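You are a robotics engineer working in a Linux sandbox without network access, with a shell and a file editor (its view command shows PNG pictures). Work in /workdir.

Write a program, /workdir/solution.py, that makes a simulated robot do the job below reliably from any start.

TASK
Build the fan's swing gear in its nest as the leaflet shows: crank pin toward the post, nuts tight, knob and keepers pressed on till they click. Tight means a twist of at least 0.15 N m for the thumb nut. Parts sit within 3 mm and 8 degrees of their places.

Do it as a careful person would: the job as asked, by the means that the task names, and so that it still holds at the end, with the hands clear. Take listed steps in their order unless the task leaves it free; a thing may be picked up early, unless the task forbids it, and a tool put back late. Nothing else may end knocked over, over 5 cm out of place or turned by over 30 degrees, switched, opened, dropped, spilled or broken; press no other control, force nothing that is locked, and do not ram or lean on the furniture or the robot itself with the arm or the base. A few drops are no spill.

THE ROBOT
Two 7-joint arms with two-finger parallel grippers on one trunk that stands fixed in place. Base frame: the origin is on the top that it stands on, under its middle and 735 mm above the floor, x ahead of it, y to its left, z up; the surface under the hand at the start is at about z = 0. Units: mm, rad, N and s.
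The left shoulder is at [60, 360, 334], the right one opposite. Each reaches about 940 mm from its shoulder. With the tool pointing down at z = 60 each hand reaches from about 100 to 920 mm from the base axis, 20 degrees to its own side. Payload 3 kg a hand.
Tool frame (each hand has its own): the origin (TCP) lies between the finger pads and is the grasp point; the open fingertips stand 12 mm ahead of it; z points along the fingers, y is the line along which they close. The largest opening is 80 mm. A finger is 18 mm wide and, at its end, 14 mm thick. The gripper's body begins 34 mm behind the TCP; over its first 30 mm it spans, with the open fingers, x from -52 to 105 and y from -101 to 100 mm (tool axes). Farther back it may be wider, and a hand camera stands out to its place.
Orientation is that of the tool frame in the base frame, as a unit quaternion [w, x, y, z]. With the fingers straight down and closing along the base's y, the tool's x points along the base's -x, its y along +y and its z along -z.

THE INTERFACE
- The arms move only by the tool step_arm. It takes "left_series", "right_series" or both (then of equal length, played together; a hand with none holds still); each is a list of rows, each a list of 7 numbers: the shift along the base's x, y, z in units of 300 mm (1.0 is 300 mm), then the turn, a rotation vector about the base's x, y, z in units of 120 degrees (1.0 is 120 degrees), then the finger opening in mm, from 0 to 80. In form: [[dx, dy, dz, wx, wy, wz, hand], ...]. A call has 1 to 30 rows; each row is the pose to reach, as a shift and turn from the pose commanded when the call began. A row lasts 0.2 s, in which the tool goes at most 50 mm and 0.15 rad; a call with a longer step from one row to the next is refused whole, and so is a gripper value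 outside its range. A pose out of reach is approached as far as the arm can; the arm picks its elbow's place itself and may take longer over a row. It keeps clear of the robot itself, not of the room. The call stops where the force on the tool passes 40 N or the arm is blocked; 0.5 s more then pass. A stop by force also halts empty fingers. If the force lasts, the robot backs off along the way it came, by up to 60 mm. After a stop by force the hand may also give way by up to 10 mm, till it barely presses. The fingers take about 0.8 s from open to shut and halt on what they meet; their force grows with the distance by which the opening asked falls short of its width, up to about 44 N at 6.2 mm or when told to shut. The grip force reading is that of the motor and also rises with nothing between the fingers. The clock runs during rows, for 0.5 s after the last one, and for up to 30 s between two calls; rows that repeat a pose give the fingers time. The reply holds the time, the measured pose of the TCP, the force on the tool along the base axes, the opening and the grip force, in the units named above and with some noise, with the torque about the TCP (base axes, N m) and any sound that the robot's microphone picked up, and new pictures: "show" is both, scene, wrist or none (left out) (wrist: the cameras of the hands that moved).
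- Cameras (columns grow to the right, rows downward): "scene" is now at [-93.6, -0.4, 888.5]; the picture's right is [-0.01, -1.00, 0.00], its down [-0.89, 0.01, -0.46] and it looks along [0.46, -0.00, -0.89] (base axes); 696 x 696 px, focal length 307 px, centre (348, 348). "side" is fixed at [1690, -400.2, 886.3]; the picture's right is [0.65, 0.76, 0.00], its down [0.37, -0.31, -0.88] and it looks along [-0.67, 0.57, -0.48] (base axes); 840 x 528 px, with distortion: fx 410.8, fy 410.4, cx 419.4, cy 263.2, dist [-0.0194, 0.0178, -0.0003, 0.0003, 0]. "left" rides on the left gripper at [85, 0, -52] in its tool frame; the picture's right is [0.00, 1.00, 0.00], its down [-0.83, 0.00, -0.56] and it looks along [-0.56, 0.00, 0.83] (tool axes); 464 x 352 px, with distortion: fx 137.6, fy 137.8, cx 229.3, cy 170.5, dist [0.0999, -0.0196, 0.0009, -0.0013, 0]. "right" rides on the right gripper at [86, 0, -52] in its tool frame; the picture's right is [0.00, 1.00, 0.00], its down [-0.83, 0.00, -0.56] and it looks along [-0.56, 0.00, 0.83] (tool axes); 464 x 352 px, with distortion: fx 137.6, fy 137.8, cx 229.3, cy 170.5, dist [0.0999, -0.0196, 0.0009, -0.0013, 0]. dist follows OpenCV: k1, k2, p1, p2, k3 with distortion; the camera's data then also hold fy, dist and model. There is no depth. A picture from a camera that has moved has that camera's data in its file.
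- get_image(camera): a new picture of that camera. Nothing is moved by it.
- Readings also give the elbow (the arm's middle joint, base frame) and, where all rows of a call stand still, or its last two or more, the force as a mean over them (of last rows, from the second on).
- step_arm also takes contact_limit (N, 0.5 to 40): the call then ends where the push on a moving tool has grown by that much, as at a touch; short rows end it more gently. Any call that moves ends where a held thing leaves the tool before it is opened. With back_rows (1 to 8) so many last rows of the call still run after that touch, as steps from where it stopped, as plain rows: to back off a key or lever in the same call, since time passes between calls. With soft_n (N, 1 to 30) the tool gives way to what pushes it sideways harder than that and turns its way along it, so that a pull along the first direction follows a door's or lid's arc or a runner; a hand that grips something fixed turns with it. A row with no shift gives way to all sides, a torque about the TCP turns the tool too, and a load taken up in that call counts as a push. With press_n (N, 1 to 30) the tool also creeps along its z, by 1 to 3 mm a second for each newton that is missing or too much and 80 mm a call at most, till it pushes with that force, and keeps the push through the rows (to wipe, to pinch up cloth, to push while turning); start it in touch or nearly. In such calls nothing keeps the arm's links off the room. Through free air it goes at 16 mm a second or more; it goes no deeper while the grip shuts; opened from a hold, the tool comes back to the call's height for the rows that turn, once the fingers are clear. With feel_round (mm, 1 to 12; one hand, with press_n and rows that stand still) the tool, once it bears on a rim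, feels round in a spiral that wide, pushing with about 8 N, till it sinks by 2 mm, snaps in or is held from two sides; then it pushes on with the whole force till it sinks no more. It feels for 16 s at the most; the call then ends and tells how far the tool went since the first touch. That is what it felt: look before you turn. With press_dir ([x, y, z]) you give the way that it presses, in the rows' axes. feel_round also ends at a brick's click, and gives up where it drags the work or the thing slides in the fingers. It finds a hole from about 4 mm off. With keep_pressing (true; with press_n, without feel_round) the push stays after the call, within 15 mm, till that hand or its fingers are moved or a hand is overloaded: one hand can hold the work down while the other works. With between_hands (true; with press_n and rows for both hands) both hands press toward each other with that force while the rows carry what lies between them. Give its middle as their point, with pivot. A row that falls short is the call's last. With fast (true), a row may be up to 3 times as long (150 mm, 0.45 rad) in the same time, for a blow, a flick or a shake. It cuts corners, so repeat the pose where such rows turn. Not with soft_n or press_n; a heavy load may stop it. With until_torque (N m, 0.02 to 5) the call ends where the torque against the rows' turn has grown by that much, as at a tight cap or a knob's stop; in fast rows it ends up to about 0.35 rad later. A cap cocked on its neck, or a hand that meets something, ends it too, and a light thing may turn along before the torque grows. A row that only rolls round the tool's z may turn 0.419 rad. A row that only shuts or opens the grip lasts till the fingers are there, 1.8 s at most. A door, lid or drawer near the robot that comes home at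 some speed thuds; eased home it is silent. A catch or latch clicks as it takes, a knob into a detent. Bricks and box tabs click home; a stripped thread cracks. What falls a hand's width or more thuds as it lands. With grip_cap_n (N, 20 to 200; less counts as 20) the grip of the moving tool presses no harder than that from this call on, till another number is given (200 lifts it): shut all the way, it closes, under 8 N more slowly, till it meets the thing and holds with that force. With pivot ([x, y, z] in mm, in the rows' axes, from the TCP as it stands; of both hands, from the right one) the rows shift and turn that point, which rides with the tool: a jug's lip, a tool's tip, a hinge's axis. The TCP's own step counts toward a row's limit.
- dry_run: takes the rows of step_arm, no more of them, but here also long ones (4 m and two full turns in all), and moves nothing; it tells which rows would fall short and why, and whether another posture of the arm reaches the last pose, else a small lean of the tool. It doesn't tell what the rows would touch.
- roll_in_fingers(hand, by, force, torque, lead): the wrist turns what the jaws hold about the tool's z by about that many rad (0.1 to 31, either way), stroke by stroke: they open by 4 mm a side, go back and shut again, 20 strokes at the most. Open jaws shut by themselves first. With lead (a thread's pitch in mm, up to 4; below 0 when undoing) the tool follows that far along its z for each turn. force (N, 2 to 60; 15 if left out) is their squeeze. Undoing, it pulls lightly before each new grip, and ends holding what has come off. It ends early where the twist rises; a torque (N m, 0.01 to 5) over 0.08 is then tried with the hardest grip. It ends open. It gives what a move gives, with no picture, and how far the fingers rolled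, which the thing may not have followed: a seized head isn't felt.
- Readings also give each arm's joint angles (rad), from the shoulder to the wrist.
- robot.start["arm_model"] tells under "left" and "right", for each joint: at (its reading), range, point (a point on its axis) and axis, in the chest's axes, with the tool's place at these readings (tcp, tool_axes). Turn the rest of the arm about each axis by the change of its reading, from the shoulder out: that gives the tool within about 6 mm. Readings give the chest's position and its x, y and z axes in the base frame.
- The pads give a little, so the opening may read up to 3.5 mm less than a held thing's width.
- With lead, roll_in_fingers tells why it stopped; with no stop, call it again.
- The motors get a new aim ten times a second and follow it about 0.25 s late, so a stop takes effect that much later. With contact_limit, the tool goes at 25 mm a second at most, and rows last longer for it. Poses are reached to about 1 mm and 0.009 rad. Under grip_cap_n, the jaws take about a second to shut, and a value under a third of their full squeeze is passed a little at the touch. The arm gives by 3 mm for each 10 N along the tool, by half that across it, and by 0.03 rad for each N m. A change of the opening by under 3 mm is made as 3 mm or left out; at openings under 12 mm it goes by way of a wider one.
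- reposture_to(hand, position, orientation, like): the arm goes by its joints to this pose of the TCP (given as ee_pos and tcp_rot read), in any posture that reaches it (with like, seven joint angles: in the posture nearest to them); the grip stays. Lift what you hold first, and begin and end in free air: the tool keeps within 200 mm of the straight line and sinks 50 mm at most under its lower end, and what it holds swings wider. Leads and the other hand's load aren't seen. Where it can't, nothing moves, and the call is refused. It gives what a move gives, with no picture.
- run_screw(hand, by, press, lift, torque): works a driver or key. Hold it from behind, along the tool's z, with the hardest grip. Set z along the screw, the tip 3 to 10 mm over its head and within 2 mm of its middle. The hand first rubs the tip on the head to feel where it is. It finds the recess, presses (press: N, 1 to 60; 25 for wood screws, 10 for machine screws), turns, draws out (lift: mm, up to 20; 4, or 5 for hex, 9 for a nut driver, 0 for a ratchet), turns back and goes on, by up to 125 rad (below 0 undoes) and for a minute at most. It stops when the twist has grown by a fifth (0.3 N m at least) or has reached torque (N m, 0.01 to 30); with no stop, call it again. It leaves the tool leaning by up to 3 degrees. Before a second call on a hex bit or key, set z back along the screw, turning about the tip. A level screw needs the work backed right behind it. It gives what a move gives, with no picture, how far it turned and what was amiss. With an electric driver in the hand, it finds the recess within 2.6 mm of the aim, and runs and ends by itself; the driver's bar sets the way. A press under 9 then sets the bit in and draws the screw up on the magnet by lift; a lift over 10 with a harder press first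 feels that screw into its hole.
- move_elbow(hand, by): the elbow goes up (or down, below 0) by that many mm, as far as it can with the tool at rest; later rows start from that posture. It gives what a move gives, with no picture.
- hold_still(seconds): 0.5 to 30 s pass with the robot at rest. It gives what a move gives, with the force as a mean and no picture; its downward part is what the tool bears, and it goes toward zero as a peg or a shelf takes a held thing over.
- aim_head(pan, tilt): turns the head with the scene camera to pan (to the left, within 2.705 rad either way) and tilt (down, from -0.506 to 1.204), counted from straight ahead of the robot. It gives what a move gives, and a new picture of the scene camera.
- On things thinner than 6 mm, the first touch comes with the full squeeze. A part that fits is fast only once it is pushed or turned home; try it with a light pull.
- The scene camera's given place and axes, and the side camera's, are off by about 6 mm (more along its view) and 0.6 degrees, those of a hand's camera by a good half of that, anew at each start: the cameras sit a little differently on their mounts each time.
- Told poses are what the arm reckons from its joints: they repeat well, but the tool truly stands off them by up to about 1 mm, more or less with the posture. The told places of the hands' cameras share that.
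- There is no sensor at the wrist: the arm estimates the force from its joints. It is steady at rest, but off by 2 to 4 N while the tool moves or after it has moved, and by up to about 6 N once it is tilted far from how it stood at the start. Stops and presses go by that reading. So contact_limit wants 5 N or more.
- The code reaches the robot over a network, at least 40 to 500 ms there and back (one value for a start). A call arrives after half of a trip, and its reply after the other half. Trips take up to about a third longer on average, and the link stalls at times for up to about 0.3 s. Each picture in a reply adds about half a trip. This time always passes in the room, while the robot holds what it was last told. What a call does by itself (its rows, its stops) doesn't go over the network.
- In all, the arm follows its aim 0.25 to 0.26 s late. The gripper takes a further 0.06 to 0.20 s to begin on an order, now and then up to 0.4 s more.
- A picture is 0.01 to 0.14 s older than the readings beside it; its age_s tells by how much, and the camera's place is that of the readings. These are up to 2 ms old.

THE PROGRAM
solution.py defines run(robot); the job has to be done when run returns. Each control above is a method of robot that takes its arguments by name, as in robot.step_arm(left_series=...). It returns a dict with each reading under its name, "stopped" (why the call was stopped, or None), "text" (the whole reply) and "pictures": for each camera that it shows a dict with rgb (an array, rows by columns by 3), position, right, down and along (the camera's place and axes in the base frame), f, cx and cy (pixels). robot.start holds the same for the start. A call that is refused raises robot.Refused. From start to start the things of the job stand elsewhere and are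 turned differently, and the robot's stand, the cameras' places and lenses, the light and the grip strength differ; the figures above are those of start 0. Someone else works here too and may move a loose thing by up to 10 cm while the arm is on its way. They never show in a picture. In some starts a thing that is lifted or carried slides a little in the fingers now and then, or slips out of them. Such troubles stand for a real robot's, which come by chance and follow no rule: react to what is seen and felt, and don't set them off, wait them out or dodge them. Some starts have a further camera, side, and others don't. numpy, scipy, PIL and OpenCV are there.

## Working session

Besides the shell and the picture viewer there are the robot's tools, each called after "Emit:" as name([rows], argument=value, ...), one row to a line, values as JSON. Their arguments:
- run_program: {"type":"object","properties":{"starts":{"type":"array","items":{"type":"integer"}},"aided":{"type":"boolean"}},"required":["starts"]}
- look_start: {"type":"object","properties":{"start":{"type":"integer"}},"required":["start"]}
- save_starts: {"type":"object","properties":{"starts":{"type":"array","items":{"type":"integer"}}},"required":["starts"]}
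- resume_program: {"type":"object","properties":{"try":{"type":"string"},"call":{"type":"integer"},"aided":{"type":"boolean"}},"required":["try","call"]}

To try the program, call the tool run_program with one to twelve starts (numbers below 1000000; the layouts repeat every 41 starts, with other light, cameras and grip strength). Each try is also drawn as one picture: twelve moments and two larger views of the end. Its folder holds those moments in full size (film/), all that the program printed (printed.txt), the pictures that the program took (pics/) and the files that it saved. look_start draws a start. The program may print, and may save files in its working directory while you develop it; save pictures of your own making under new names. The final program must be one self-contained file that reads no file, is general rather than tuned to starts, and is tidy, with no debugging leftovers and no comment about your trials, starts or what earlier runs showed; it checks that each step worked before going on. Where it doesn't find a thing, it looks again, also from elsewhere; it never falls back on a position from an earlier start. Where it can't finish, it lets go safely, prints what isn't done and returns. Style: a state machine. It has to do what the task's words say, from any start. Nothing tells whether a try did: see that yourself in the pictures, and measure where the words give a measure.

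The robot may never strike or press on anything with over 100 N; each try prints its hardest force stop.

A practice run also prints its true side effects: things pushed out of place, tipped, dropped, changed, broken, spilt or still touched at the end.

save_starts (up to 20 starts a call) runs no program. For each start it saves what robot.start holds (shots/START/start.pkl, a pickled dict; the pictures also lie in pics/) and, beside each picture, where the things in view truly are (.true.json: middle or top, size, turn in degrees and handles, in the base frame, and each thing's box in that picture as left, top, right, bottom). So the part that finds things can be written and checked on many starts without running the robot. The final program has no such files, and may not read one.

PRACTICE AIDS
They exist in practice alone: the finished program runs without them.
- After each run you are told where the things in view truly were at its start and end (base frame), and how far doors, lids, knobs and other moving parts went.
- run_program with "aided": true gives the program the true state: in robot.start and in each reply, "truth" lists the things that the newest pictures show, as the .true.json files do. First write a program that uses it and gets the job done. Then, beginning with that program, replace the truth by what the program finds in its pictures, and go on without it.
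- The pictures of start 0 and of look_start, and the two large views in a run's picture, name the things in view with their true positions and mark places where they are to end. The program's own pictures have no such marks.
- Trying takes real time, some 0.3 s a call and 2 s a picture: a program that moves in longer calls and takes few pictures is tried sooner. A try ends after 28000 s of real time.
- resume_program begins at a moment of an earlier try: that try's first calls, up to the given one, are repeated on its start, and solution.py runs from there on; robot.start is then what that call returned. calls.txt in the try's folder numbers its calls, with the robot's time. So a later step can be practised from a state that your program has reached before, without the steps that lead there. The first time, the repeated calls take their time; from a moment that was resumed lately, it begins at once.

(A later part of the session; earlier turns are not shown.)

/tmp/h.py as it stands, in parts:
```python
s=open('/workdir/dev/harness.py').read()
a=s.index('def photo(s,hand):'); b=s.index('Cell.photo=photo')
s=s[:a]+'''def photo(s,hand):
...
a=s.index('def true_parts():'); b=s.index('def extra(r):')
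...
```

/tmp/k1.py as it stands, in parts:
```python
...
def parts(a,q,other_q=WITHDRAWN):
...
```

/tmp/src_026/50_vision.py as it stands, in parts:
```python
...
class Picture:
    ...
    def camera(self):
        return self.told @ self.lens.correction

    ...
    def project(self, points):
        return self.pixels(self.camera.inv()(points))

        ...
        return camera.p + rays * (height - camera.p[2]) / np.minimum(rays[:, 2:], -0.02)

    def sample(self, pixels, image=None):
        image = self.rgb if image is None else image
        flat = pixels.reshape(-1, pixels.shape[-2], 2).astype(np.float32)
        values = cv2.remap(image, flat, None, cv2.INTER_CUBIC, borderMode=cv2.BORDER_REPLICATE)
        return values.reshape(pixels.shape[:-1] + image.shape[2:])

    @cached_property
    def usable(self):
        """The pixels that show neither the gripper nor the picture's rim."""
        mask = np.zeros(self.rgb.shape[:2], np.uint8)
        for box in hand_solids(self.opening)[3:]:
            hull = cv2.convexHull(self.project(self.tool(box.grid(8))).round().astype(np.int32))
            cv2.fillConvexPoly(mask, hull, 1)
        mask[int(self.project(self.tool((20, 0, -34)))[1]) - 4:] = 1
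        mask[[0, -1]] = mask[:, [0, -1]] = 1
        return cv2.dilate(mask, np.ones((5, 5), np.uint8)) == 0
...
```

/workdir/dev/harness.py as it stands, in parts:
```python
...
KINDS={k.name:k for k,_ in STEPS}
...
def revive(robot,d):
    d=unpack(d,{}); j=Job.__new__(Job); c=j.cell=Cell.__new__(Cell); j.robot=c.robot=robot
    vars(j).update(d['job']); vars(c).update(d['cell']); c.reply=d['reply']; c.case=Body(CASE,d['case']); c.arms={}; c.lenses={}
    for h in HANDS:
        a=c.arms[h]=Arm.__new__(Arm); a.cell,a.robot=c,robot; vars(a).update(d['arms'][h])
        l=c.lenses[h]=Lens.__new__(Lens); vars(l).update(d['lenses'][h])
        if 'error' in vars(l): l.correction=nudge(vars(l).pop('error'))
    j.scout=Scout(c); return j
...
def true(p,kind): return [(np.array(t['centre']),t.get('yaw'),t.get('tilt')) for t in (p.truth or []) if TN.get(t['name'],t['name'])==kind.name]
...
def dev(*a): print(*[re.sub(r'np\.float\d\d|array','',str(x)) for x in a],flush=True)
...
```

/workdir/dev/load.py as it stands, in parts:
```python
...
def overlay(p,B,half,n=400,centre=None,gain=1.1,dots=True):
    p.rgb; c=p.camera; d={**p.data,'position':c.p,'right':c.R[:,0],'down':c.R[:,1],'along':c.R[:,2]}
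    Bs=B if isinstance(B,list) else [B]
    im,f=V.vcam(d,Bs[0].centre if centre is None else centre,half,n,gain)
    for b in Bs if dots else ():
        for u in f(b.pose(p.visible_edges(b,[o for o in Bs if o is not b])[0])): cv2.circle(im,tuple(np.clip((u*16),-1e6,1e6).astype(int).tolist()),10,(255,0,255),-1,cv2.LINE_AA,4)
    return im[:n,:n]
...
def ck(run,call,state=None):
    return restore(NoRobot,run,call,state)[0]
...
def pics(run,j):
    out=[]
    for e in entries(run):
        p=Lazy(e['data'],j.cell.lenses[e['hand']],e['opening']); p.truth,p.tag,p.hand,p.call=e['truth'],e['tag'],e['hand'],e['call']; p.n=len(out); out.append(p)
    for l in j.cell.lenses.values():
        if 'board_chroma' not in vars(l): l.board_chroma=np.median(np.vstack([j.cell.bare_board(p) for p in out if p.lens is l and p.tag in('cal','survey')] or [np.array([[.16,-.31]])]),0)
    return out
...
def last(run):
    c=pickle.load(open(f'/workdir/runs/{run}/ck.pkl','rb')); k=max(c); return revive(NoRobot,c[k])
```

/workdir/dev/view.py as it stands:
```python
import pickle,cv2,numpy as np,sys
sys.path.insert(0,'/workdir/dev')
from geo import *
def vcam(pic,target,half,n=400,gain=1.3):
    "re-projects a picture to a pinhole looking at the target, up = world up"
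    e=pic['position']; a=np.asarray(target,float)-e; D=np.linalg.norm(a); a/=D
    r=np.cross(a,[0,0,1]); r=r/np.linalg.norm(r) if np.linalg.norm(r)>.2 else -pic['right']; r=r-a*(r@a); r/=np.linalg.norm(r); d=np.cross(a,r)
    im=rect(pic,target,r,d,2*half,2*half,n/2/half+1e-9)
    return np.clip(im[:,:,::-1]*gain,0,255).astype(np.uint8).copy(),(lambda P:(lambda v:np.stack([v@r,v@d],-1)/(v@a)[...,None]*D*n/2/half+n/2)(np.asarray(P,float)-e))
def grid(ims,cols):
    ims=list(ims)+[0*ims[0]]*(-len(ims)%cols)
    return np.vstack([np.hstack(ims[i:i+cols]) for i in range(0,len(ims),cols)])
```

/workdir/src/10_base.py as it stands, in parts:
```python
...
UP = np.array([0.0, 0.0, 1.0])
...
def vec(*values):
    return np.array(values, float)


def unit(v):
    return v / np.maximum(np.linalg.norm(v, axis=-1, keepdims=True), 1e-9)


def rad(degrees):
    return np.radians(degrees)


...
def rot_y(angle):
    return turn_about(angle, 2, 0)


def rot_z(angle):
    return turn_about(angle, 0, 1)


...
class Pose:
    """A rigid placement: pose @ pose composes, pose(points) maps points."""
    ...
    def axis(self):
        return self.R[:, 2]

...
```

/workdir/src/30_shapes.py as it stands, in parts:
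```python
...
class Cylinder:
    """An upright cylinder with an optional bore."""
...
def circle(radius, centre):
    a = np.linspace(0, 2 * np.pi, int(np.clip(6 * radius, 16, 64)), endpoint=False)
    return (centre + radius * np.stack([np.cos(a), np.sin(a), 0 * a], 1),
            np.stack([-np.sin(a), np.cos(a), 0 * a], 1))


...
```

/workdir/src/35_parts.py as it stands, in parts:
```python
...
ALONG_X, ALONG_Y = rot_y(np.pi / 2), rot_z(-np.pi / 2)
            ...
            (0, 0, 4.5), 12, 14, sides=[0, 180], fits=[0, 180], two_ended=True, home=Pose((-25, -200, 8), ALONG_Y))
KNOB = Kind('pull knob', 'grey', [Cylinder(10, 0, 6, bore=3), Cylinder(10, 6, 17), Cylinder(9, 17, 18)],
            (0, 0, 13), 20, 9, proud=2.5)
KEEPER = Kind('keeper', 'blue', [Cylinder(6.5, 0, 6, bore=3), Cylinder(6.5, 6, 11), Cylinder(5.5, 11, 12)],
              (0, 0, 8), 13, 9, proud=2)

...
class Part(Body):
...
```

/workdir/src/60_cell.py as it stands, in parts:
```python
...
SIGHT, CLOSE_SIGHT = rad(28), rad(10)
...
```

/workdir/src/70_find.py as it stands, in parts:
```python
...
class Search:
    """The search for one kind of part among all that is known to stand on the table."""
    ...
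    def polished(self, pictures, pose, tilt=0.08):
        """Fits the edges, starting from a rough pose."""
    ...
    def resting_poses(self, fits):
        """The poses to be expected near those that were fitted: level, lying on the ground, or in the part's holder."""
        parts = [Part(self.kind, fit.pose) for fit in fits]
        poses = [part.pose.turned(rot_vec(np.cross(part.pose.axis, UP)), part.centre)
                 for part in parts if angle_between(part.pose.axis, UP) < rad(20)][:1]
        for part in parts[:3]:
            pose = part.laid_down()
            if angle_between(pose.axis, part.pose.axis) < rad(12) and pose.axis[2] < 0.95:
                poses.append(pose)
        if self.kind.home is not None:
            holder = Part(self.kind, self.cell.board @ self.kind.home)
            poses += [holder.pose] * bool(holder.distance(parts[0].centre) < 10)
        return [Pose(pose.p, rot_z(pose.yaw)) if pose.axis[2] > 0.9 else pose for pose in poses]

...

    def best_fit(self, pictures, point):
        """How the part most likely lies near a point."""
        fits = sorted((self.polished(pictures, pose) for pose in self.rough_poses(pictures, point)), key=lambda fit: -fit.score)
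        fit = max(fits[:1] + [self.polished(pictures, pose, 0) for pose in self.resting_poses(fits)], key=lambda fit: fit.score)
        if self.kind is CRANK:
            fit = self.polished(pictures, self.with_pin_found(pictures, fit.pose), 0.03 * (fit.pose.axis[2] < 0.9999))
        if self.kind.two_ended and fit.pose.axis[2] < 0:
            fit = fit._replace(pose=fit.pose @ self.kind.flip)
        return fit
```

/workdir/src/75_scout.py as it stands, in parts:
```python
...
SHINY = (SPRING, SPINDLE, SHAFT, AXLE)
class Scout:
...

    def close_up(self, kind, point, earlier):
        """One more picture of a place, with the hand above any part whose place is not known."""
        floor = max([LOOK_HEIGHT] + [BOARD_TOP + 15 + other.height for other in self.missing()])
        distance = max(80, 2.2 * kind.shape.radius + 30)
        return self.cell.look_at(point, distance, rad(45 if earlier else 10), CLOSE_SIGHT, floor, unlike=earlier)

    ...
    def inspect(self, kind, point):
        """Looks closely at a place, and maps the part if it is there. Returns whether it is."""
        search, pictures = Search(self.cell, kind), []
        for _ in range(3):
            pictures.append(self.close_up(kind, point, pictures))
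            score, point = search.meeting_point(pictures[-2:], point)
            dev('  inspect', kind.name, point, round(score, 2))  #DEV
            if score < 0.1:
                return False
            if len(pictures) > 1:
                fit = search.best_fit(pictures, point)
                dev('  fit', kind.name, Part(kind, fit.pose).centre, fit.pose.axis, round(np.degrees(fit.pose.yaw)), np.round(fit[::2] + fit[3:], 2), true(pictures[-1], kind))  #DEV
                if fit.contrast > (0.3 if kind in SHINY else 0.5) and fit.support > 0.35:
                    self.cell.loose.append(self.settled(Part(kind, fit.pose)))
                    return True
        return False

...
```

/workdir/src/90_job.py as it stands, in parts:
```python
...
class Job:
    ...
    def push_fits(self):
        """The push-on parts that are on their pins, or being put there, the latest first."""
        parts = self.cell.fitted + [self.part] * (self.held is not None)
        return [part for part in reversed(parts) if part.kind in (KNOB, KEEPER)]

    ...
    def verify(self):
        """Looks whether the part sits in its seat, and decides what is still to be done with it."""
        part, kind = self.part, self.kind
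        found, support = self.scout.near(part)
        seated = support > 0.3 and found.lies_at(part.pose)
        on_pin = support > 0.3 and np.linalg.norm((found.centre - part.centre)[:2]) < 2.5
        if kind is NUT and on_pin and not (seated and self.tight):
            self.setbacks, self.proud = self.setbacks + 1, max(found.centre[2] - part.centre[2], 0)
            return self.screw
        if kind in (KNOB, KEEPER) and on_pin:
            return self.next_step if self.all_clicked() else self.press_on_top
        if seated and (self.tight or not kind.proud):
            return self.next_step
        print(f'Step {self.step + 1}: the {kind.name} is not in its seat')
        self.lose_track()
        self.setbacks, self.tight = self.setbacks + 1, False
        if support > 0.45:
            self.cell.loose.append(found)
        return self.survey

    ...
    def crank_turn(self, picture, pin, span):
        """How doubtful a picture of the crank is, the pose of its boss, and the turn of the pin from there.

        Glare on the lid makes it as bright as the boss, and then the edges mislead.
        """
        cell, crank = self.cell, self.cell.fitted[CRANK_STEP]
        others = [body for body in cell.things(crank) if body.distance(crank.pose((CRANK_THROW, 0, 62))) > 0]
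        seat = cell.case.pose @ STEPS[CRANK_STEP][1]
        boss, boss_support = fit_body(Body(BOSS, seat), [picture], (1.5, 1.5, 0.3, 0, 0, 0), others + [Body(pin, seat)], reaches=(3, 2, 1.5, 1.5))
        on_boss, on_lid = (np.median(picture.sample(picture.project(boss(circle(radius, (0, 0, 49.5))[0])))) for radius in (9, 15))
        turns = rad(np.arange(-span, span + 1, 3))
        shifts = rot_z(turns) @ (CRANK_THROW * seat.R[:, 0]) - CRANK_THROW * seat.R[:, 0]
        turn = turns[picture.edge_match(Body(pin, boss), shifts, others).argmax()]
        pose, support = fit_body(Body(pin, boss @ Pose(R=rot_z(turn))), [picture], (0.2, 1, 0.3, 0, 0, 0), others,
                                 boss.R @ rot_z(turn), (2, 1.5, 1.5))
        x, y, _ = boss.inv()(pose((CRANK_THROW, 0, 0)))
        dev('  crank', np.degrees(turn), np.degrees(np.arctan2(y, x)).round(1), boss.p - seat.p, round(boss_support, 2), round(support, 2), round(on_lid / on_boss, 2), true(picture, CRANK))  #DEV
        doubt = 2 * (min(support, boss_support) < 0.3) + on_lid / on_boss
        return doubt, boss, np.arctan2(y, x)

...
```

```bash
cd /workdir; cat > /tmp/kk.py <<'E'
exec(open('/workdir/dev/load.py').read())
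import re
def cases(run,names=('pull knob','keeper')):
    """(kind, pictures, centre, truth tilt, job) for every fit in the log"""
    L=open(f'/workdir/runs/{run}/dev.txt').read().split('\n'); out=[]
    CKS=pickle.load(open(f'/workdir/runs/{run}/ck.pkl','rb'))
    j=last(run); P=pics(run,j)
    for l in L:
        m=re.match(r'\[(\d+)\] .*pic=(\d+) step (\d+) .*: (\w+)',l)
        if m: call,n,step,state=int(m[1]),int(m[2]),int(m[3]),m[4]; continue
        m=re.match(r'  fit (.*?) \[(.*?)\] \[(.*?)\]',l)
        if m and m[1] in names:
            c=vec(*map(float,m[2].split())); kind=KINDS[m[1]]
            # pictures from n on that look at c from close
            near=[p for p in P[n:] if p.tag==f'{step} {state}' and p.call>=call and np.linalg.norm(p.camera.p-c)<190 and np.linalg.norm(p.project(c)-p.project(p.camera(p.lens.on_tool.R.T@vec(-np.sin(CLOSE_SIGHT),0,np.cos(CLOSE_SIGHT))*100)))<22][:3]
            near=[p for p in near if p.n-near[0].n<3]
            T=[t for p in near for t in true(p,kind) if np.linalg.norm(t[0]-c)<8]
            if len(near)>1: out.append((kind,near[:2],c,T[0] if T else None,(call,step,state),vec(*map(float,m[3].split()))))
    return out,CKS
if __name__=='__main__':
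    rows=[]
    for run in sys.argv[1:]:
        C,CKS=cases(run)
        for kind,ps,c,T,key,ax in C:
            if T is None or T[2]>20:
                print(run,kind.name,[p.n for p in ps],c,T,ax)
                rows.append(np.hstack([overlay(p,Part(kind,Pose()),22,200,centre=c,dots=False) for p in ps]))
    while len(rows)%3: rows.append(0*rows[0])
    cv2.imwrite('/tmp/o.png',np.vstack([np.hstack(rows[i:i+3]) for i in range(0,len(rows),3)]))
E
python3 /tmp/kk.py 028_start8 028_start10 028_start11 028_start15
```

```text
028_start8 pull knob [367, 368] [ 296.61 -115.22   22.68] (array([ 296., -114.,   22.]), 38.0, 90) [ 0.63 -0.78  0.  ]
028_start8 pull knob [408, 409] [278.38 -61.91  22.24] (array([278., -62.,  21.]), 148.0, 180) [0. 0. 1.]
028_start8 keeper [413, 414] [403.67 -82.28  17.92] (array([404., -83.,  18.]), -135.0, 89) [0. 0. 1.]
028_start8 pull knob [606, 607] [277.68 -62.65  21.48] (array([278., -62.,  21.]), 148.0, 180) [0. 0. 1.]
028_start10 keeper [70, 71] [ 411.32 -213.29   18.36] (array([ 412., -213.,   18.]), -150.0, 89) [-0.5   0.86 -0.  ]
028_start11 keeper [80, 81] [ 407.77 -191.62   19.43] (array([ 408., -191.,   18.]), 22.0, 90) [ 0.38 -0.93 -0.  ]
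028_start11 keeper [187, 188] [ 407.24 -191.19   16.98] (array([ 408., -191.,   18.]), 22.0, 90) [0. 0. 1.]
028_start15 pull knob [75, 76] [ 273.18 -151.48   22.52] None [-0.98 -0.21  0.  ]
028_start15 keeper [80, 81] [ 365.95 -248.36   18.65] None [ 0.75  0.66 -0.  ]
```

View /tmp/o.png

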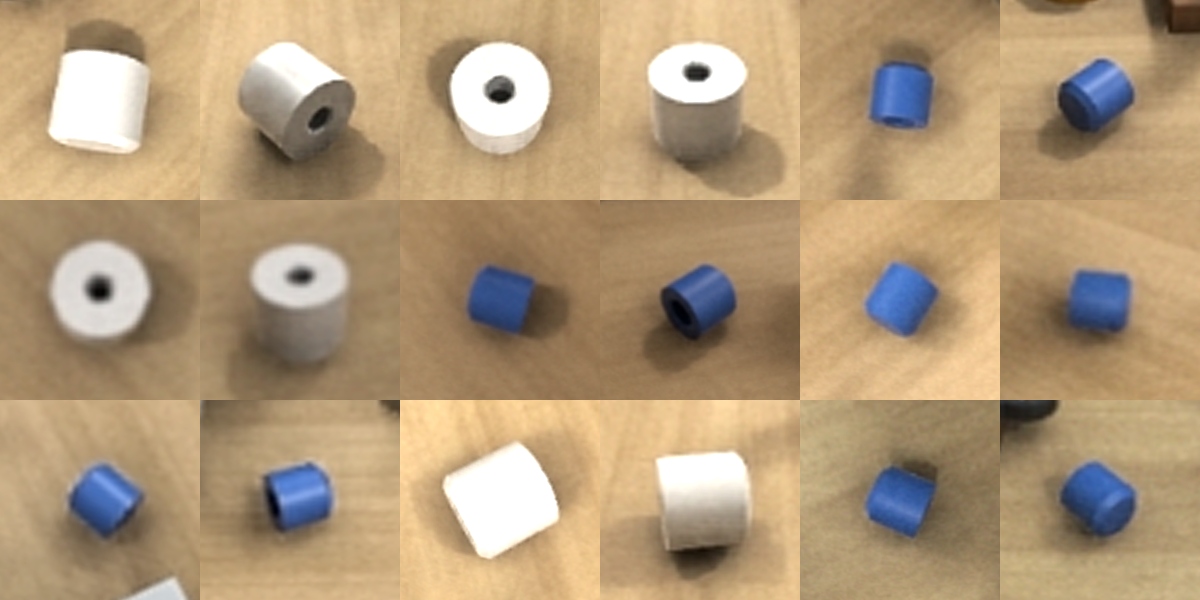

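```bash
cd /workdir; cat > /tmp/kk2.py <<'E'
import sys
exec(open('/tmp/kk.py').read().split("if __name__")[0])
def setup(CKS,key,c,ps):
    j=revive(NoRobot,CKS[key]); cell=j.cell
    cell.loose=[p for p in cell.loose if np.linalg.norm(p.centre-c)>15]
    for p in ps: p.lens=cell.lenses[p.hand]
    return cell
if __name__=='__main__':
  for run in sys.argv[1:]:
    C,CKS=cases(run)
    for kind,ps,c,T,key,ax in C:
        if T is None or T[2]>20 or run.endswith('10'):
            cell=setup(CKS,key,c,ps); s=Search(cell,kind)
            print(run,kind.name,[p.n for p in ps],T and T[1:],ax)
            R=[np.eye(3),rot_y(np.pi)]+[rot_z(h)@rot_y(np.pi/2) for h in rad(np.arange(0,360,20))]
            t=time.time()
            F=[s.polished(ps,Pose(c-r@kind.shape.centre,r),0) for r in R]
            print('   up %.2f/%.2f down %.2f/%.2f'%(F[0].score,F[0].contrast,F[1].score,F[1].contrast),*['%d:%.2f/%.2f'%(np.degrees(np.arctan2(f.pose.axis[1],f.pose.axis[0])),f.score,f.contrast) for f in sorted(F[2:],key=lambda f:-f.score)[:5]],round(time.time()-t,1))
E
python3 /tmp/kk2.py 028_start8 028_start10 028_start11 028_start15
```

```text
028_start8 pull knob [367, 368] (38.0, 90) [ 0.63 -0.78  0.  ]
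   up 1.20/0.61 down 1.00/0.61 -50:1.50/0.72 -53:1.50/0.71 126:1.44/0.71 129:1.43/0.68 -137:1.21/0.60 1.2
028_start8 pull knob [408, 409] (148.0, 180) [0. 0. 1.]
   up 1.62/0.67 down 1.49/0.67 173:1.10/0.57 -94:1.09/0.58 -83:1.09/0.58 -12:1.03/0.54 -172:1.01/0.52 1.2
028_start8 keeper [413, 414] (-135.0, 89) [0. 0. 1.]
   up 1.80/0.75 down 1.52/0.74 -40:1.70/0.77 -53:1.70/0.77 -33:1.63/0.75 131:1.60/0.76 136:1.57/0.73 1.0
028_start8 pull knob [606, 607] (148.0, 180) [0. 0. 1.]
   up 1.79/0.68 down 1.50/0.68 81:1.22/0.62 70:1.22/0.61 -5:1.18/0.64 14:1.14/0.64 -16:1.13/0.61 1.1
028_start10 keeper [27, 28] (114.0, 0) [0. 0. 1.]
   up 2.06/0.88 down 1.67/0.87 -26:1.58/0.79 -35:1.56/0.77 144:1.50/0.77 70:1.49/0.74 154:1.49/0.81 0.9
028_start10 keeper [29, 30] (-18.0, 0) [0. 0. 1.]
   up 1.97/0.81 down 1.62/0.80 -24:1.56/0.75 -35:1.53/0.75 71:1.48/0.70 143:1.44/0.76 156:1.43/0.76 0.9
028_start10 pull knob [31, 32] (100.0, 0) [0. 0. 1.]
   up 1.78/0.78 down 1.33/0.78 100:1.41/0.75 -88:1.36/0.76 116:1.32/0.75 -82:1.28/0.65 94:1.27/0.73 1.1
028_start10 pull knob [65, 66] (100.0, 0) [0. 0. 1.]
   up 1.92/0.80 down 1.47/0.80 100:1.42/0.71 -81:1.35/0.73 117:1.32/0.74 -170:1.29/0.72 -123:1.29/0.71 1.2
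028_start10 keeper [70, 71] (-150.0, 89) [-0.5   0.86 -0.  ]
   up 1.54/0.72 down 1.30/0.73 120:1.78/0.82 118:1.77/0.82 -53:1.69/0.80 -60:1.66/0.78 -66:1.63/0.80 1.0
028_start11 keeper [80, 81] (22.0, 90) [ 0.38 -0.93 -0.  ]
   up 1.71/0.73 down 1.45/0.74 -63:1.75/0.83 -71:1.74/0.80 116:1.69/0.82 21:1.62/0.77 10:1.60/0.74 0.9
028_start11 keeper [187, 188] (22.0, 90) [0. 0. 1.]
   up 1.82/0.71 down 1.54/0.71 107:1.72/0.75 114:1.69/0.73 123:1.59/0.71 -72:1.57/0.73 19:1.56/0.69 0.8
028_start15 pull knob [75, 76] None [-0.98 -0.21  0.  ]
   up 1.30/0.56 down 1.17/0.60 -169:1.54/0.76 -168:1.53/0.75 12:1.46/0.76 6:1.40/0.71 -80:1.25/0.57 1.2
028_start15 keeper [80, 81] None [ 0.75  0.66 -0.  ]
   up 1.56/0.69 down 1.34/0.68 40:1.75/0.83 37:1.72/0.82 44:1.72/0.83 -136:1.71/0.81 -138:1.70/0.80 0.9
```

```bash
cd /workdir; python3 - <<'E'
s=open('src/35_parts.py').read()
s=s.replace("""[Cylinder(10, 0, 6, bore=3), Cylinder(10, 6, 17), Cylinder(9, 17, 18)],
            (0, 0, 13), 20, 9, proud=2.5)""","""[Cylinder(10, 0, 6, bore=3), Cylinder(10, 6, 17.6)], (0, 0, 13), 20, 9, proud=2.5)""")
s=s.replace("""[Cylinder(6.5, 0, 6, bore=3), Cylinder(6.5, 6, 11), Cylinder(5.5, 11, 12)],
              (0, 0, 8), 13, 9, proud=2)""","""[Cylinder(6.5, 0, 6, bore=3), Cylinder(6.5, 6, 11.6)], (0, 0, 8), 13, 9, proud=2)""")
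open('src/35_parts.py','w').write(s)
E
tail -22 src/35_parts.py | head -4; python3 /tmp/kk2.py 028_start8 028_start10 028_start11 028_start15
```

```text
KEEPER = Kind('keeper', 'blue', [Cylinder(6.5, 0, 6, bore=3), Cylinder(6.5, 6, 11.6)], (0, 0, 8), 13, 9, proud=2)

# The leaflet's steps: each part and its seat in the case's frame.
STEPS = [(SHAFT, Pose((0, SLOT_Y, 21), ALONG_X)),
028_start8 pull knob [367, 368] (38.0, 90) [ 0.63 -0.78  0.  ]
   up 1.11/0.60 down 1.04/0.60 -53:1.68/0.70 -51:1.66/0.70 127:1.66/0.70 126:1.66/0.70 -141:1.21/0.64 1.1
028_start8 pull knob [408, 409] (148.0, 180) [0. 0. 1.]
   up 1.70/0.67 down 1.87/0.67 171:1.15/0.53 -94:1.11/0.58 -83:1.09/0.56 86:1.09/0.56 -16:1.08/0.51 1.0
028_start8 keeper [413, 414] (-135.0, 89) [0. 0. 1.]
   up 1.71/0.74 down 1.70/0.72 -44:1.78/0.77 131:1.72/0.76 135:1.71/0.76 -57:1.62/0.72 -25:1.55/0.71 0.9
028_start8 pull knob [606, 607] (148.0, 180) [0. 0. 1.]
   up 1.67/0.67 down 1.83/0.67 -3:1.29/0.65 -110:1.23/0.64 -17:1.23/0.61 80:1.20/0.62 177:1.19/0.64 0.9
028_start10 keeper [27, 28] (114.0, 0) [0. 0. 1.]
   up 1.93/0.86 down 1.84/0.85 -25:1.65/0.78 -36:1.61/0.75 155:1.54/0.80 -128:1.51/0.71 68:1.51/0.73 0.8
028_start10 keeper [29, 30] (-18.0, 0) [0. 0. 1.]
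   up 1.90/0.78 down 1.80/0.79 -23:1.66/0.76 69:1.51/0.69 -36:1.50/0.73 157:1.48/0.75 -4:1.42/0.74 0.8
028_start10 pull knob [31, 32] (100.0, 0) [0. 0. 1.]
   up 1.62/0.77 down 1.52/0.77 -81:1.47/0.74 -88:1.39/0.73 97:1.37/0.76 90:1.33/0.75 114:1.33/0.72 0.9
028_start10 pull knob [65, 66] (100.0, 0) [0. 0. 1.]
   up 1.82/0.79 down 1.72/0.79 -80:1.45/0.70 98:1.36/0.71 -87:1.35/0.69 -161:1.34/0.70 -171:1.32/0.70 1.0
028_start10 keeper [70, 71] (-150.0, 89) [-0.5   0.86 -0.  ]
   up 1.50/0.71 down 1.40/0.72 120:1.90/0.81 118:1.89/0.82 122:1.87/0.81 -60:1.76/0.81 -62:1.74/0.81 0.8
028_start11 keeper [80, 81] (22.0, 90) [ 0.38 -0.93 -0.  ]
   up 1.70/0.73 down 1.63/0.72 -64:1.90/0.81 -70:1.89/0.81 22:1.74/0.74 109:1.73/0.83 27:1.71/0.73 0.8
028_start11 keeper [187, 188] (22.0, 90) [0. 0. 1.]
   up 1.74/0.70 down 1.77/0.69 107:1.82/0.74 113:1.81/0.73 -66:1.66/0.73 122:1.65/0.69 18:1.64/0.68 0.7
028_start15 pull knob [75, 76] None [-0.98 -0.21  0.  ]
   up 1.30/0.56 down 1.24/0.56 -168:1.68/0.75 -167:1.66/0.75 11:1.65/0.75 12:1.63/0.75 -79:1.28/0.58 1.1
028_start15 keeper [80, 81] None [ 0.75  0.66 -0.  ]
   up 1.52/0.67 down 1.47/0.67 41:1.86/0.83 37:1.84/0.81 44:1.84/0.83 -138:1.79/0.82 -142:1.78/0.82 0.9
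```

```bash
cd /workdir; python3 - <<'E'
s=open('src/70_find.py').read()
s=s.replace('''    def best_fit(self, pictures, point):
''','''    def with_bore_found(self, pictures, pose):
        """A cap turned end for end, if need be, so that its bore lies where the pictures show a dark spot."""
        votes = 0.0
        for picture, (z, side) in product(pictures, ((0, -1), (self.kind.height, 1))):
            facing = side * pose.axis @ unit(picture.camera.p - pose(z * UP))
            if facing > 0.3:
                middle, rim = (picture.brightness(pose(circle(radius, z * UP)[0])) for radius in (1.2, 5))
                dev('    end', side, round(facing, 2), round(middle / rim, 2))  #DEV
                votes += side * facing * (middle / rim - 0.75)
        return pose if votes >= 0 else pose @ self.kind.flip

    def best_fit(self, pictures, point):
''')
s=s.replace('''        if self.kind.two_ended and fit.pose.axis[2] < 0:
''','''        if self.kind in CAPS:
            fit = fit._replace(pose=self.with_bore_found(pictures, fit.pose))
        if self.kind.two_ended and fit.pose.axis[2] < 0:
''')
s=s.replace('''        if self.kind.home is not None:
            holder''','''        if self.kind in CAPS:
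            turns = [np.eye(3), rot_y(np.pi), *(rot_z(rad(np.arange(0, 360, 20))) @ ALONG_X)]
            poses += [Pose(parts[0].centre - R @ self.kind.shape.centre, R) for R in turns]
        if self.kind.home is not None:
            holder''')
open('src/70_find.py','w').write(s)
s=open('src/50_vision.py').read()
s=s.replace('''    @cached_property
    def usable(self):''','''    def brightness(self, points):
        return np.median(self.sample(self.project(points)))

    @cached_property
    def usable(self):''')
open('src/50_vision.py','w').write(s)
s=open('src/90_job.py').read()
s=s.replace("(np.median(picture.sample(picture.project(boss(circle(radius, (0, 0, 49.5))[0])))) for radius in (9, 15))","(picture.brightness(boss(circle(radius, (0, 0, 49.5))[0])) for radius in (9, 15))")
s=s.replace("part.kind in (KNOB, KEEPER)","part.kind in CAPS").replace("kind in (KNOB, KEEPER) and on_pin","kind in CAPS and on_pin")
open('src/90_job.py','w').write(s)
s=open('src/35_parts.py').read()
s=s.replace("13, 9, proud=2)\n","13, 9, proud=2)\nCAPS = (KNOB, KEEPER)\n")
open('src/35_parts.py','w').write(s)
E
cat > /tmp/kk3.py <<'E'
import sys
exec(open('/tmp/kk2.py').read().split("if __name__=='__main__':\n  for")[0])
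out=[]
def dev(*a): out.append(' '.join(map(str,a[1:])))
for run in sys.argv[1:]:
    C,CKS=cases(run)
    for kind,ps,c,T,key,ax in C:
        cell=setup(CKS,key,c,ps); s=Search(cell,kind); out.clear()
        f=s.best_fit(ps,c+np.random.normal(0,1,3))
        print(run,kind.name,[p.n for p in ps],T and T[1:],f.pose.axis,np.round([f.score,f.contrast,f.support],2),T and Part(kind,f.pose).centre-T[0],out)
E
python3 /tmp/kk3.py 028_start8 028_start10 028_start11 028_start15
```

```text
028_start8 keeper [27, 28] (-67.0, 0) [0. 0. 1.] [1.87 0.82 0.77] [ 0.58  0.41 -0.88] ['1 0.82 0.99', '1 0.65 1.14']
028_start8 keeper [29, 30] (-122.0, 0) [0. 0. 1.] [1.91 0.82 0.79] [ 0.45  0.17 -0.69] ['1 0.94 1.01', '1 0.63 1.01']
028_start8 pull knob [31, 32] (135.0, 0) [0. 0. 1.] [1.79 0.82 0.73] [ 0.01  0.12 -0.41] ['1 0.95 1.0', '1 0.58 0.99']
028_start8 keeper [130, 131] (-67.0, 0) [0. 0. 1.] [1.85 0.77 0.68] [ 0.28 -0.9  -0.75] ['1 0.95 1.0', '1 0.65 1.16']
028_start8 keeper [132, 133] (-122.0, 0) [0. 0. 1.] [1.83 0.77 0.65] [ 0.11 -0.88 -0.62] ['1 0.95 1.05', '1 0.64 1.18']
028_start8 pull knob [113, 114] (135.0, 0) [0. 0. 1.] [1.96 0.8  0.91] [ 0.27  0.26 -0.89] ['1 0.98 1.01', '1 0.64 1.0']
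028_start8 keeper [191, 192] (-67.0, 0) [0. 0. 1.] [1.86 0.77 0.76] [ 0.12 -0.98 -0.88] ['1 0.95 1.03', '1 0.64 1.21']
028_start8 keeper [193, 194] (-122.0, 0) [0. 0. 1.] [1.87 0.79 0.6 ] [ 0.24 -0.83 -0.93] ['1 0.95 1.05', '1 0.65 1.05']
028_start8 pull knob [163, 164] (135.0, 0) [0. 0. 1.] [1.93 0.8  0.94] [ 0.08  0.09 -1.26] ['1 0.98 1.0', '1 0.66 1.01']
028_start8 pull knob [367, 368] (38.0, 90) [-0.6  0.8  0. ] [1.68 0.7  0.73] [-0.21 -0.3  -0.11] ['1 0.54 0.34']
028_start8 pull knob [408, 409] (148.0, 180) [-0.  0. -1.] [1.87 0.67 0.83] [0.36 0.12 0.53] ['-1 0.94 0.3', '-1 0.62 0.16']
028_start8 keeper [413, 414] (-135.0, 89) [ 0.72 -0.69  0.  ] [1.79 0.77 0.66] [-0.46 -0.01  1.4 ] ['1 0.48 0.86']
028_start8 pull knob [606, 607] (148.0, 180) [ 0. -0. -1.] [1.84 0.67 0.77] [ 0.14 -0.14 -0.28] ['-1 0.98 0.13', '-1 0.66 0.34']
028_start8 keeper [661, 662] (-67.0, 0) [0. 0. 1.] [1.83 0.77 0.67] [ 0.19 -0.89 -0.87] ['1 0.95 1.03', '1 0.65 1.19']
028_start10 keeper [27, 28] (114.0, 0) [0. 0. 1.] [1.94 0.86 0.83] [-0.64  0.42 -0.98] ['1 0.96 1.05', '1 0.67 1.15']
028_start10 keeper [29, 30] (-18.0, 0) [0. 0. 1.] [1.91 0.79 0.86] [-0.22  0.33 -1.13] ['1 0.95 1.01', '1 0.66 1.17']
028_start10 pull knob [31, 32] (100.0, 0) [0. 0. 1.] [1.62 0.77 0.85] [-0.14  0.06 -0.43] ['1 1.0 1.0', '1 0.67 1.0']
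028_start10 pull knob [65, 66] (100.0, 0) [0. 0. 1.] [1.82 0.79 0.89] [-0.   -0.23 -0.74] ['1 0.99 1.0', '1 0.67 0.99']
028_start10 keeper [70, 71] (-150.0, 89) [-0.51  0.86 -0.  ] [1.9  0.81 0.77] [-0.5  -0.38  0.5 ] ['-1 0.44 0.08']
028_start11 keeper [27, 28] (53.0, 0) [0. 0. 1.] [1.9  0.8  0.86] [-0.78 -0.3  -0.91] ['1 0.95 1.01', '1 0.68 1.03']
028_start11 keeper [29, 30] (-112.0, 0) [0. 0. 1.] [1.97 0.83 0.88] [-0.8  -0.35 -0.62] ['1 0.96 1.03', '1 0.67 0.94']
028_start11 pull knob [31, 32] (135.0, 0) [0. 0. 1.] [1.78 0.82 0.94] [-1.21  0.07 -0.56] ['1 0.99 1.0', '1 0.62 1.0']
028_start11 pull knob [75, 76] (169.0, 0) [0. 0. 1.] [1.95 0.82 0.89] [-0.47 -0.08 -0.36] ['1 0.95 1.0', '1 0.62 1.0']
028_start11 keeper [80, 81] (22.0, 90) [ 0.4  -0.91 -0.  ] [1.91 0.81 0.76] [-0.43 -0.34  1.37] []
028_start11 keeper [159, 160] (53.0, 0) [ 0. -0.  1.] [1.92 0.7  0.74] [-1.09 -0.37 -0.97] ['-1 0.88 0.99', '-1 0.71 0.98']
028_start11 keeper [187, 188] (22.0, 90) [-0.3   0.95  0.  ] [1.82 0.74 0.82] [ 0.   -0.72  0.66] []
028_start11 pull knob [153, 154] (169.0, 0) [0. 0. 1.] [2.03 0.81 0.93] [-0.87 -0.01 -0.99] ['1 0.98 1.0', '1 0.67 1.0']
028_start15 keeper [29, 30] (-4.0, 0) [0. 0. 1.] [1.94 0.81 0.86] [ 0.1  -0.79 -1.23] ['1 0.97 1.06', '1 0.7 1.07']
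028_start15 pull knob [31, 32] (51.0, 0) [0. 0. 1.] [1.84 0.81 0.97] [-0.25 -0.12 -1.21] ['1 0.96 1.03', '1 0.68 1.01']
028_start15 pull knob [75, 76] None [-0.98 -0.2   0.  ] [1.68 0.76 0.7 ] None []
028_start15 keeper [80, 81] None [ 0.75  0.67 -0.  ] [1.86 0.83 0.84] None ['1 0.49 0.87']
```

```bash
cd /workdir; python3 - <<'E'
s=open('src/70_find.py').read()
s=s.replace("(middle / rim - 0.75)","(middle / rim - 0.6)")
open('src/70_find.py','w').write(s)
s=open('src/75_scout.py').read()
s=s.replace("def close_up(self, kind, point, earlier):","def close_up(self, kind, point, earlier, yaw=None):")
s=s.replace("CLOSE_SIGHT, floor, unlike=earlier)","CLOSE_SIGHT, floor, yaw=yaw, unlike=earlier)")
s=s.replace('''        """Looks closely at a place, and maps the part if it is there. Returns whether it is."""
        search, pictures = Search(self.cell, kind), []
        for _ in range(3):
            pictures.append(self.close_up(kind, point, pictures))
''','''        """Looks closely at a place, and maps the part if it is there. Returns whether it is.

        A cap looks much the same from all sides, so it always gets a third look, end on if it lies.
        """
        search, pictures, yaw = Search(self.cell, kind), [], None
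        for _ in range(3):
            pictures.append(self.close_up(kind, point, pictures, yaw))
''')
s=s.replace('''                if fit.contrast > (0.3 if kind in SHINY else 0.5) and fit.support > 0.35:
''','''                if kind in CAPS and len(pictures) < 3:
                    x, y, z = fit.pose.axis * np.copysign(1, fit.pose.axis[0])
                    yaw = np.arctan2(y, x) if abs(z) < 0.7 else None
                elif fit.contrast > (0.3 if kind in SHINY else 0.5) and fit.support > 0.35:
''')
open('src/75_scout.py','w').write(s)
E
grep -n -E "fit clutch spring" runs/02[678]_start*/dev.txt | sed -E 's/\(\(\[/[/g; s/\]\)/]/g; s/ +/ /g; s/.*_start//; s/dev.txt:[0-9]+: fit clutch spring//' | cut -c1-150 | head -70
```

```text
12/ [ 185.33 -233.92 5.67] [0. 0. 1.] 0 [1.59 0.62 0.74] [[ 185., -234., 5.], 58.0, 0)]
13/ [ 290.13 -281.73 17.43] [0. 0. 1.] 0 [1.3 0.46 0.61] [[ 290., -282., 17.], -110.0, 0)]
14/ [166.46 -64.28 7.14] [0. 0. 1.] 0 [1.24 0.52 0.48] [[165., -64., 5.], -89.0, 0)]
16/ [ 223.02 -124.23 17.95] [0. 0. 1.] 0 [1.42 0.53 0.63] [[ 223., -124., 17.], -176.0, 0)]
17/ [ 229.25 -276.28 19.11] [0. 0. 1.] 0 [1.31 0.56 0.59] [[ 229., -276., 17.], 36.0, 0)]
18/ [230.26 -96.81 17.07] [0. 0. 1.] 0 [1.35 0.49 0.71] [[230., -96., 17.], -169.0, 0)]
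19/ [ 234.58 -122.43 17.87] [0. 0. 1.] 0 [1.34 0.51 0.57] [[ 234., -122., 17.], -7.0, 0)]
2/ [ 291.3 -361.26 18.24] [0. 0. 1.] 162 [1.33 0.55 0.52] [[ 291., -361., 17.], 98.0, 0)]
4/ [ 151.53 -163.26 18.98] [0. 0. 1.] 0 [1.13 0.56 0.55] [[ 151., -163., 17.], 59.0, 0)]
6/ [ 131.26 -101.32 7.17] [0. 0. 1.] 1 [1.44 0.64 0.61] [[ 132., -101., 5.], 139.0, 0)]
0/ [ 203.2 -198.89 17.42] [-0. 0. 1.] 0 [1.16 0.56 0.68] [[ 202., -199., 17.], 65.0, 0)]
1/ [ 101.1 -176.91 5.55] [0. 0. 1.] 0 [1.6 0.62 0.82] [[ 101., -177., 5.], -139.0, 0)]
2/ [ 291.93 -360.41 19.97] [0. 0. 1.] 0 [1.34 0.57 0.56] [[ 291., -361., 17.], 98.0, 0)]
3/ [ 281.16 -304.12 18. ] [0. 0. 1.] 131 [1.41 0.56 0.53] [[ 281., -304., 17.], 33.0, 0)]
5/ [ 215.46 -132.99 17.28] [0. 0. 1.] 0 [1.33 0.52 0.66] [[ 215., -133., 17.], -136.0, 0)]
5/ [ 215.18 -133.02 18.31] [0. 0. 1.] 0 [1.32 0.49 0.64] [[ 215., -133., 17.], -136.0, 0)]
5/ [ 214.6 -132.28 18.65] [0. 0. 1.] 0 [1.18 0.42 0.68] [[ 215., -133., 17.], -136.0, 0)]
7/ [ 299.85 -316.6 17.36] [0. 0. 1.] 130 [1.21 0.59 0.41] [[ 299., -317., 17.], 13.0, 0)]
10/ [ 299.07 -269.32 17.11] [0. 0. 1.] 0 [1.45 0.59 0.64] [[ 299., -269., 17.], 49.0, 0)]
10/ [ 322.37 -123.19 18.38] [0. 0. 1.] 0 [1.39 0.54 0.68] [[ 322., -123., 17.], 37.0, 180)]
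11/ [ 200.25 -271.1 17.34] [0. 0. 1.] 0 [1.22 0.56 0.82] [[ 201., -271., 17.], -121.0, 0)]
11/ [297.61 -67.41 16.99] [0.39 0.92 0. ] -23 [0.86 0.29 0.66] [[298., -66., 18.], 158.0, 90)]
11/ [297.66 -66.94 17.83] [0.4 0.92 0. ] 156 [0.81 0.31 0.69] [[298., -66., 18.], 158.0, 90)]
11/ [297.37 -66.82 17.23] [-0.32 -0.95 0. ] -18 [0.85 0.32 0.63] [[298., -66., 18.], 158.0, 90)]
11/ [278.33 50.58 18.12] [-0.88 0.47 0. ] 62 [0.84 0.31 0.7 ] [[279., 51., 18.], 60.0, 90)]
11/ [392.63 88.61 44.08] [0. 0. 1.] 0 [0.52 0.24 0.32] [[279., 51., 18.], 60.0, 90)]
11/ [397.41 93.99 47.23] [-0.88 -0.48 0. ] -62 [0.71 0.31 0.45] [[279., 51., 18.], 60.0, 90)]
15/ [ 244.24 -303.09 16.41] [0. 0. 1.] 132 [1.37 0.51 0.71] [[ 244., -303., 17.], -23.0, 0)]
15/ [ 182.22 -198.92 5.3 ] [0. 0. 1.] 0 [1.54 0.6 0.74] []
8/ [ 287.43 -218.75 16.93] [0. 0. 1.] 0 [1.36 0.51 0.72] [[ 287., -219., 17.], -129.0, 0)]
8/ [ 287.52 -218.8 17.35] [0. 0. 1.] 0 [1.31 0.51 0.68] [[ 287., -219., 17.], -129.0, 0)]
8/ [270.13 300.02 26.48] [-0.06 0.75 0.66] -65 [0.43 0.58 0.34] []
8/ [270.88 301.74 22.29] [0. 0. 1.] 0 [0.44 0.28 0.26] []
8/ [ 287.57 -219.06 16.88] [0. 0. 1.] 0 [1.28 0.47 0.7 ] [[ 287., -219., 17.], -129.0, 0)]
8/ [ 353.99 -106.02 17.16] [0. 0. 1.] 0 [0.93 0.25 0.63] [[ 353., -106., 18.], -133.0, 90)]
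8/ [ 352.46 -105.76 18.04] [ 0.55 -0.83 0. ] -147 [0.84 0.32 0.53] [[ 353., -106., 18.], -133.0, 90)]
8/ [ 353.47 -106.61 17.24] [-0.79 0.62 0. ] -128 [1.06 0.36 0.6 ] [[ 353., -106., 18.], -133.0, 90)]
8/ [439.6 -50.14 17.98] [0.45 0.89 0. ] 153 [1. 0.35 0.61] [[440., -50., 18.], -31.0, 90)]
8/ [446.58 -50.26 18.22] [0. 0. 1.] 0 [1.25 0.49 0.55] [[446., -50., 17.], 111.0, 180)]
8/ [445.54 -50.86 17.3 ] [0. 0. 1.] 0 [1.34 0.6 0.61] [[446., -50., 17.], 111.0, 180)]
```

```bash
cd /workdir; cat > /tmp/fs.py <<'E'
import re,glob,collections,numpy as np,sys
G=collections.defaultdict(list);B=collections.defaultdict(list)
for f in sum([glob.glob(f'/workdir/runs/{r}*/dev.txt') for r in sys.argv[1:]],[]):
    for l in open(f):
        l=re.sub(r' +',' ',l.strip())
        m=re.match(r'fit (.*?) \[(.*?)\] \[(.*?)\] (\S+) \[(.*?)\] (.*)',l)
        if not m: continue
        c=[float(x) for x in m[2].split()]; az=float(m[3].split()[2]); sc=[float(x) for x in m[5].split()]
        T=[(np.array([float(x) for x in a.split(',')]),int(t)) for a,t in re.findall(r'\(\[([^\]]*)\]\), \S+ (\d+)\)',m[6])]
        d,t=min(((np.linalg.norm(p-c),t) for p,t in T),default=(-1,-1))
        if d<0: continue
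        (G if d<6 else B)[m[1]].append(sc+[f.split('/')[3][:3]+'_'+f.split('start')[1].split('/')[0]])
for k in G:
    g=np.array([x[:3] for x in G[k]]); print(k,len(g),'min',g.min(0),'p10',np.percentile(g,10,axis=0).round(2),'| false:',[b for b in B[k] if b[1]>0.26 and b[2]>0.35])
E
python3 /tmp/fs.py 024 025 026 027 028
```

```text
lid 33 min [1.16 0.64 0.71] p10 [1.24 0.68 0.76] | false: [[0.9, 0.48, 0.39, '028_11']]
crank gear 39 min [0.18 0.3  0.31] p10 [1.04 0.68 0.62] | false: []
idler gear 35 min [1.15 0.8  0.44] p10 [1.36 0.82 0.53] | false: []
worm gear 30 min [1.32 0.74 0.46] p10 [1.61 0.77 0.59] | false: []
thumb nut 92 min [1.06 0.61 0.45] p10 [1.12 0.74 0.64] | false: []
keeper 65 min [1.61 0.69 0.5 ] p10 [1.75 0.76 0.53] | false: []
pull knob 34 min [1.46 0.59 0.5 ] p10 [1.7  0.73 0.53] | false: []
clutch spring 39 min [0.81 0.25 0.41] p10 [0.86 0.32 0.52] | false: [[0.71, 0.31, 0.45, '028_11']]
idler axle 35 min [1.72 0.49 0.55] p10 [2.13 0.62 0.61] | false: [[1.52, 0.32, 0.67, '026_13']]
worm shaft 3 min [1.47 0.65 0.51] p10 [1.49 0.66 0.52] | false: [[1.15, 0.55, 0.37, '028_8'], [1.13, 0.5, 0.41, '028_8']]
clutch spindle 25 min [0.87 0.41 0.43] p10 [1.21 0.63 0.45] | false: [[0.71, 0.35, 0.4, '028_11'], [1.2, 0.56, 0.67, '028_8']]
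link 13 min [0.81 0.18 0.67] p10 [0.88 0.2  0.68] | false: [[0.71, 0.33, 0.38, '028_8'], [1.12, 0.47, 0.74, '028_8'], [0.98, 0.45, 0.64, '028_8'], [0.35, 0.32, 0.38, '028_8']]
```

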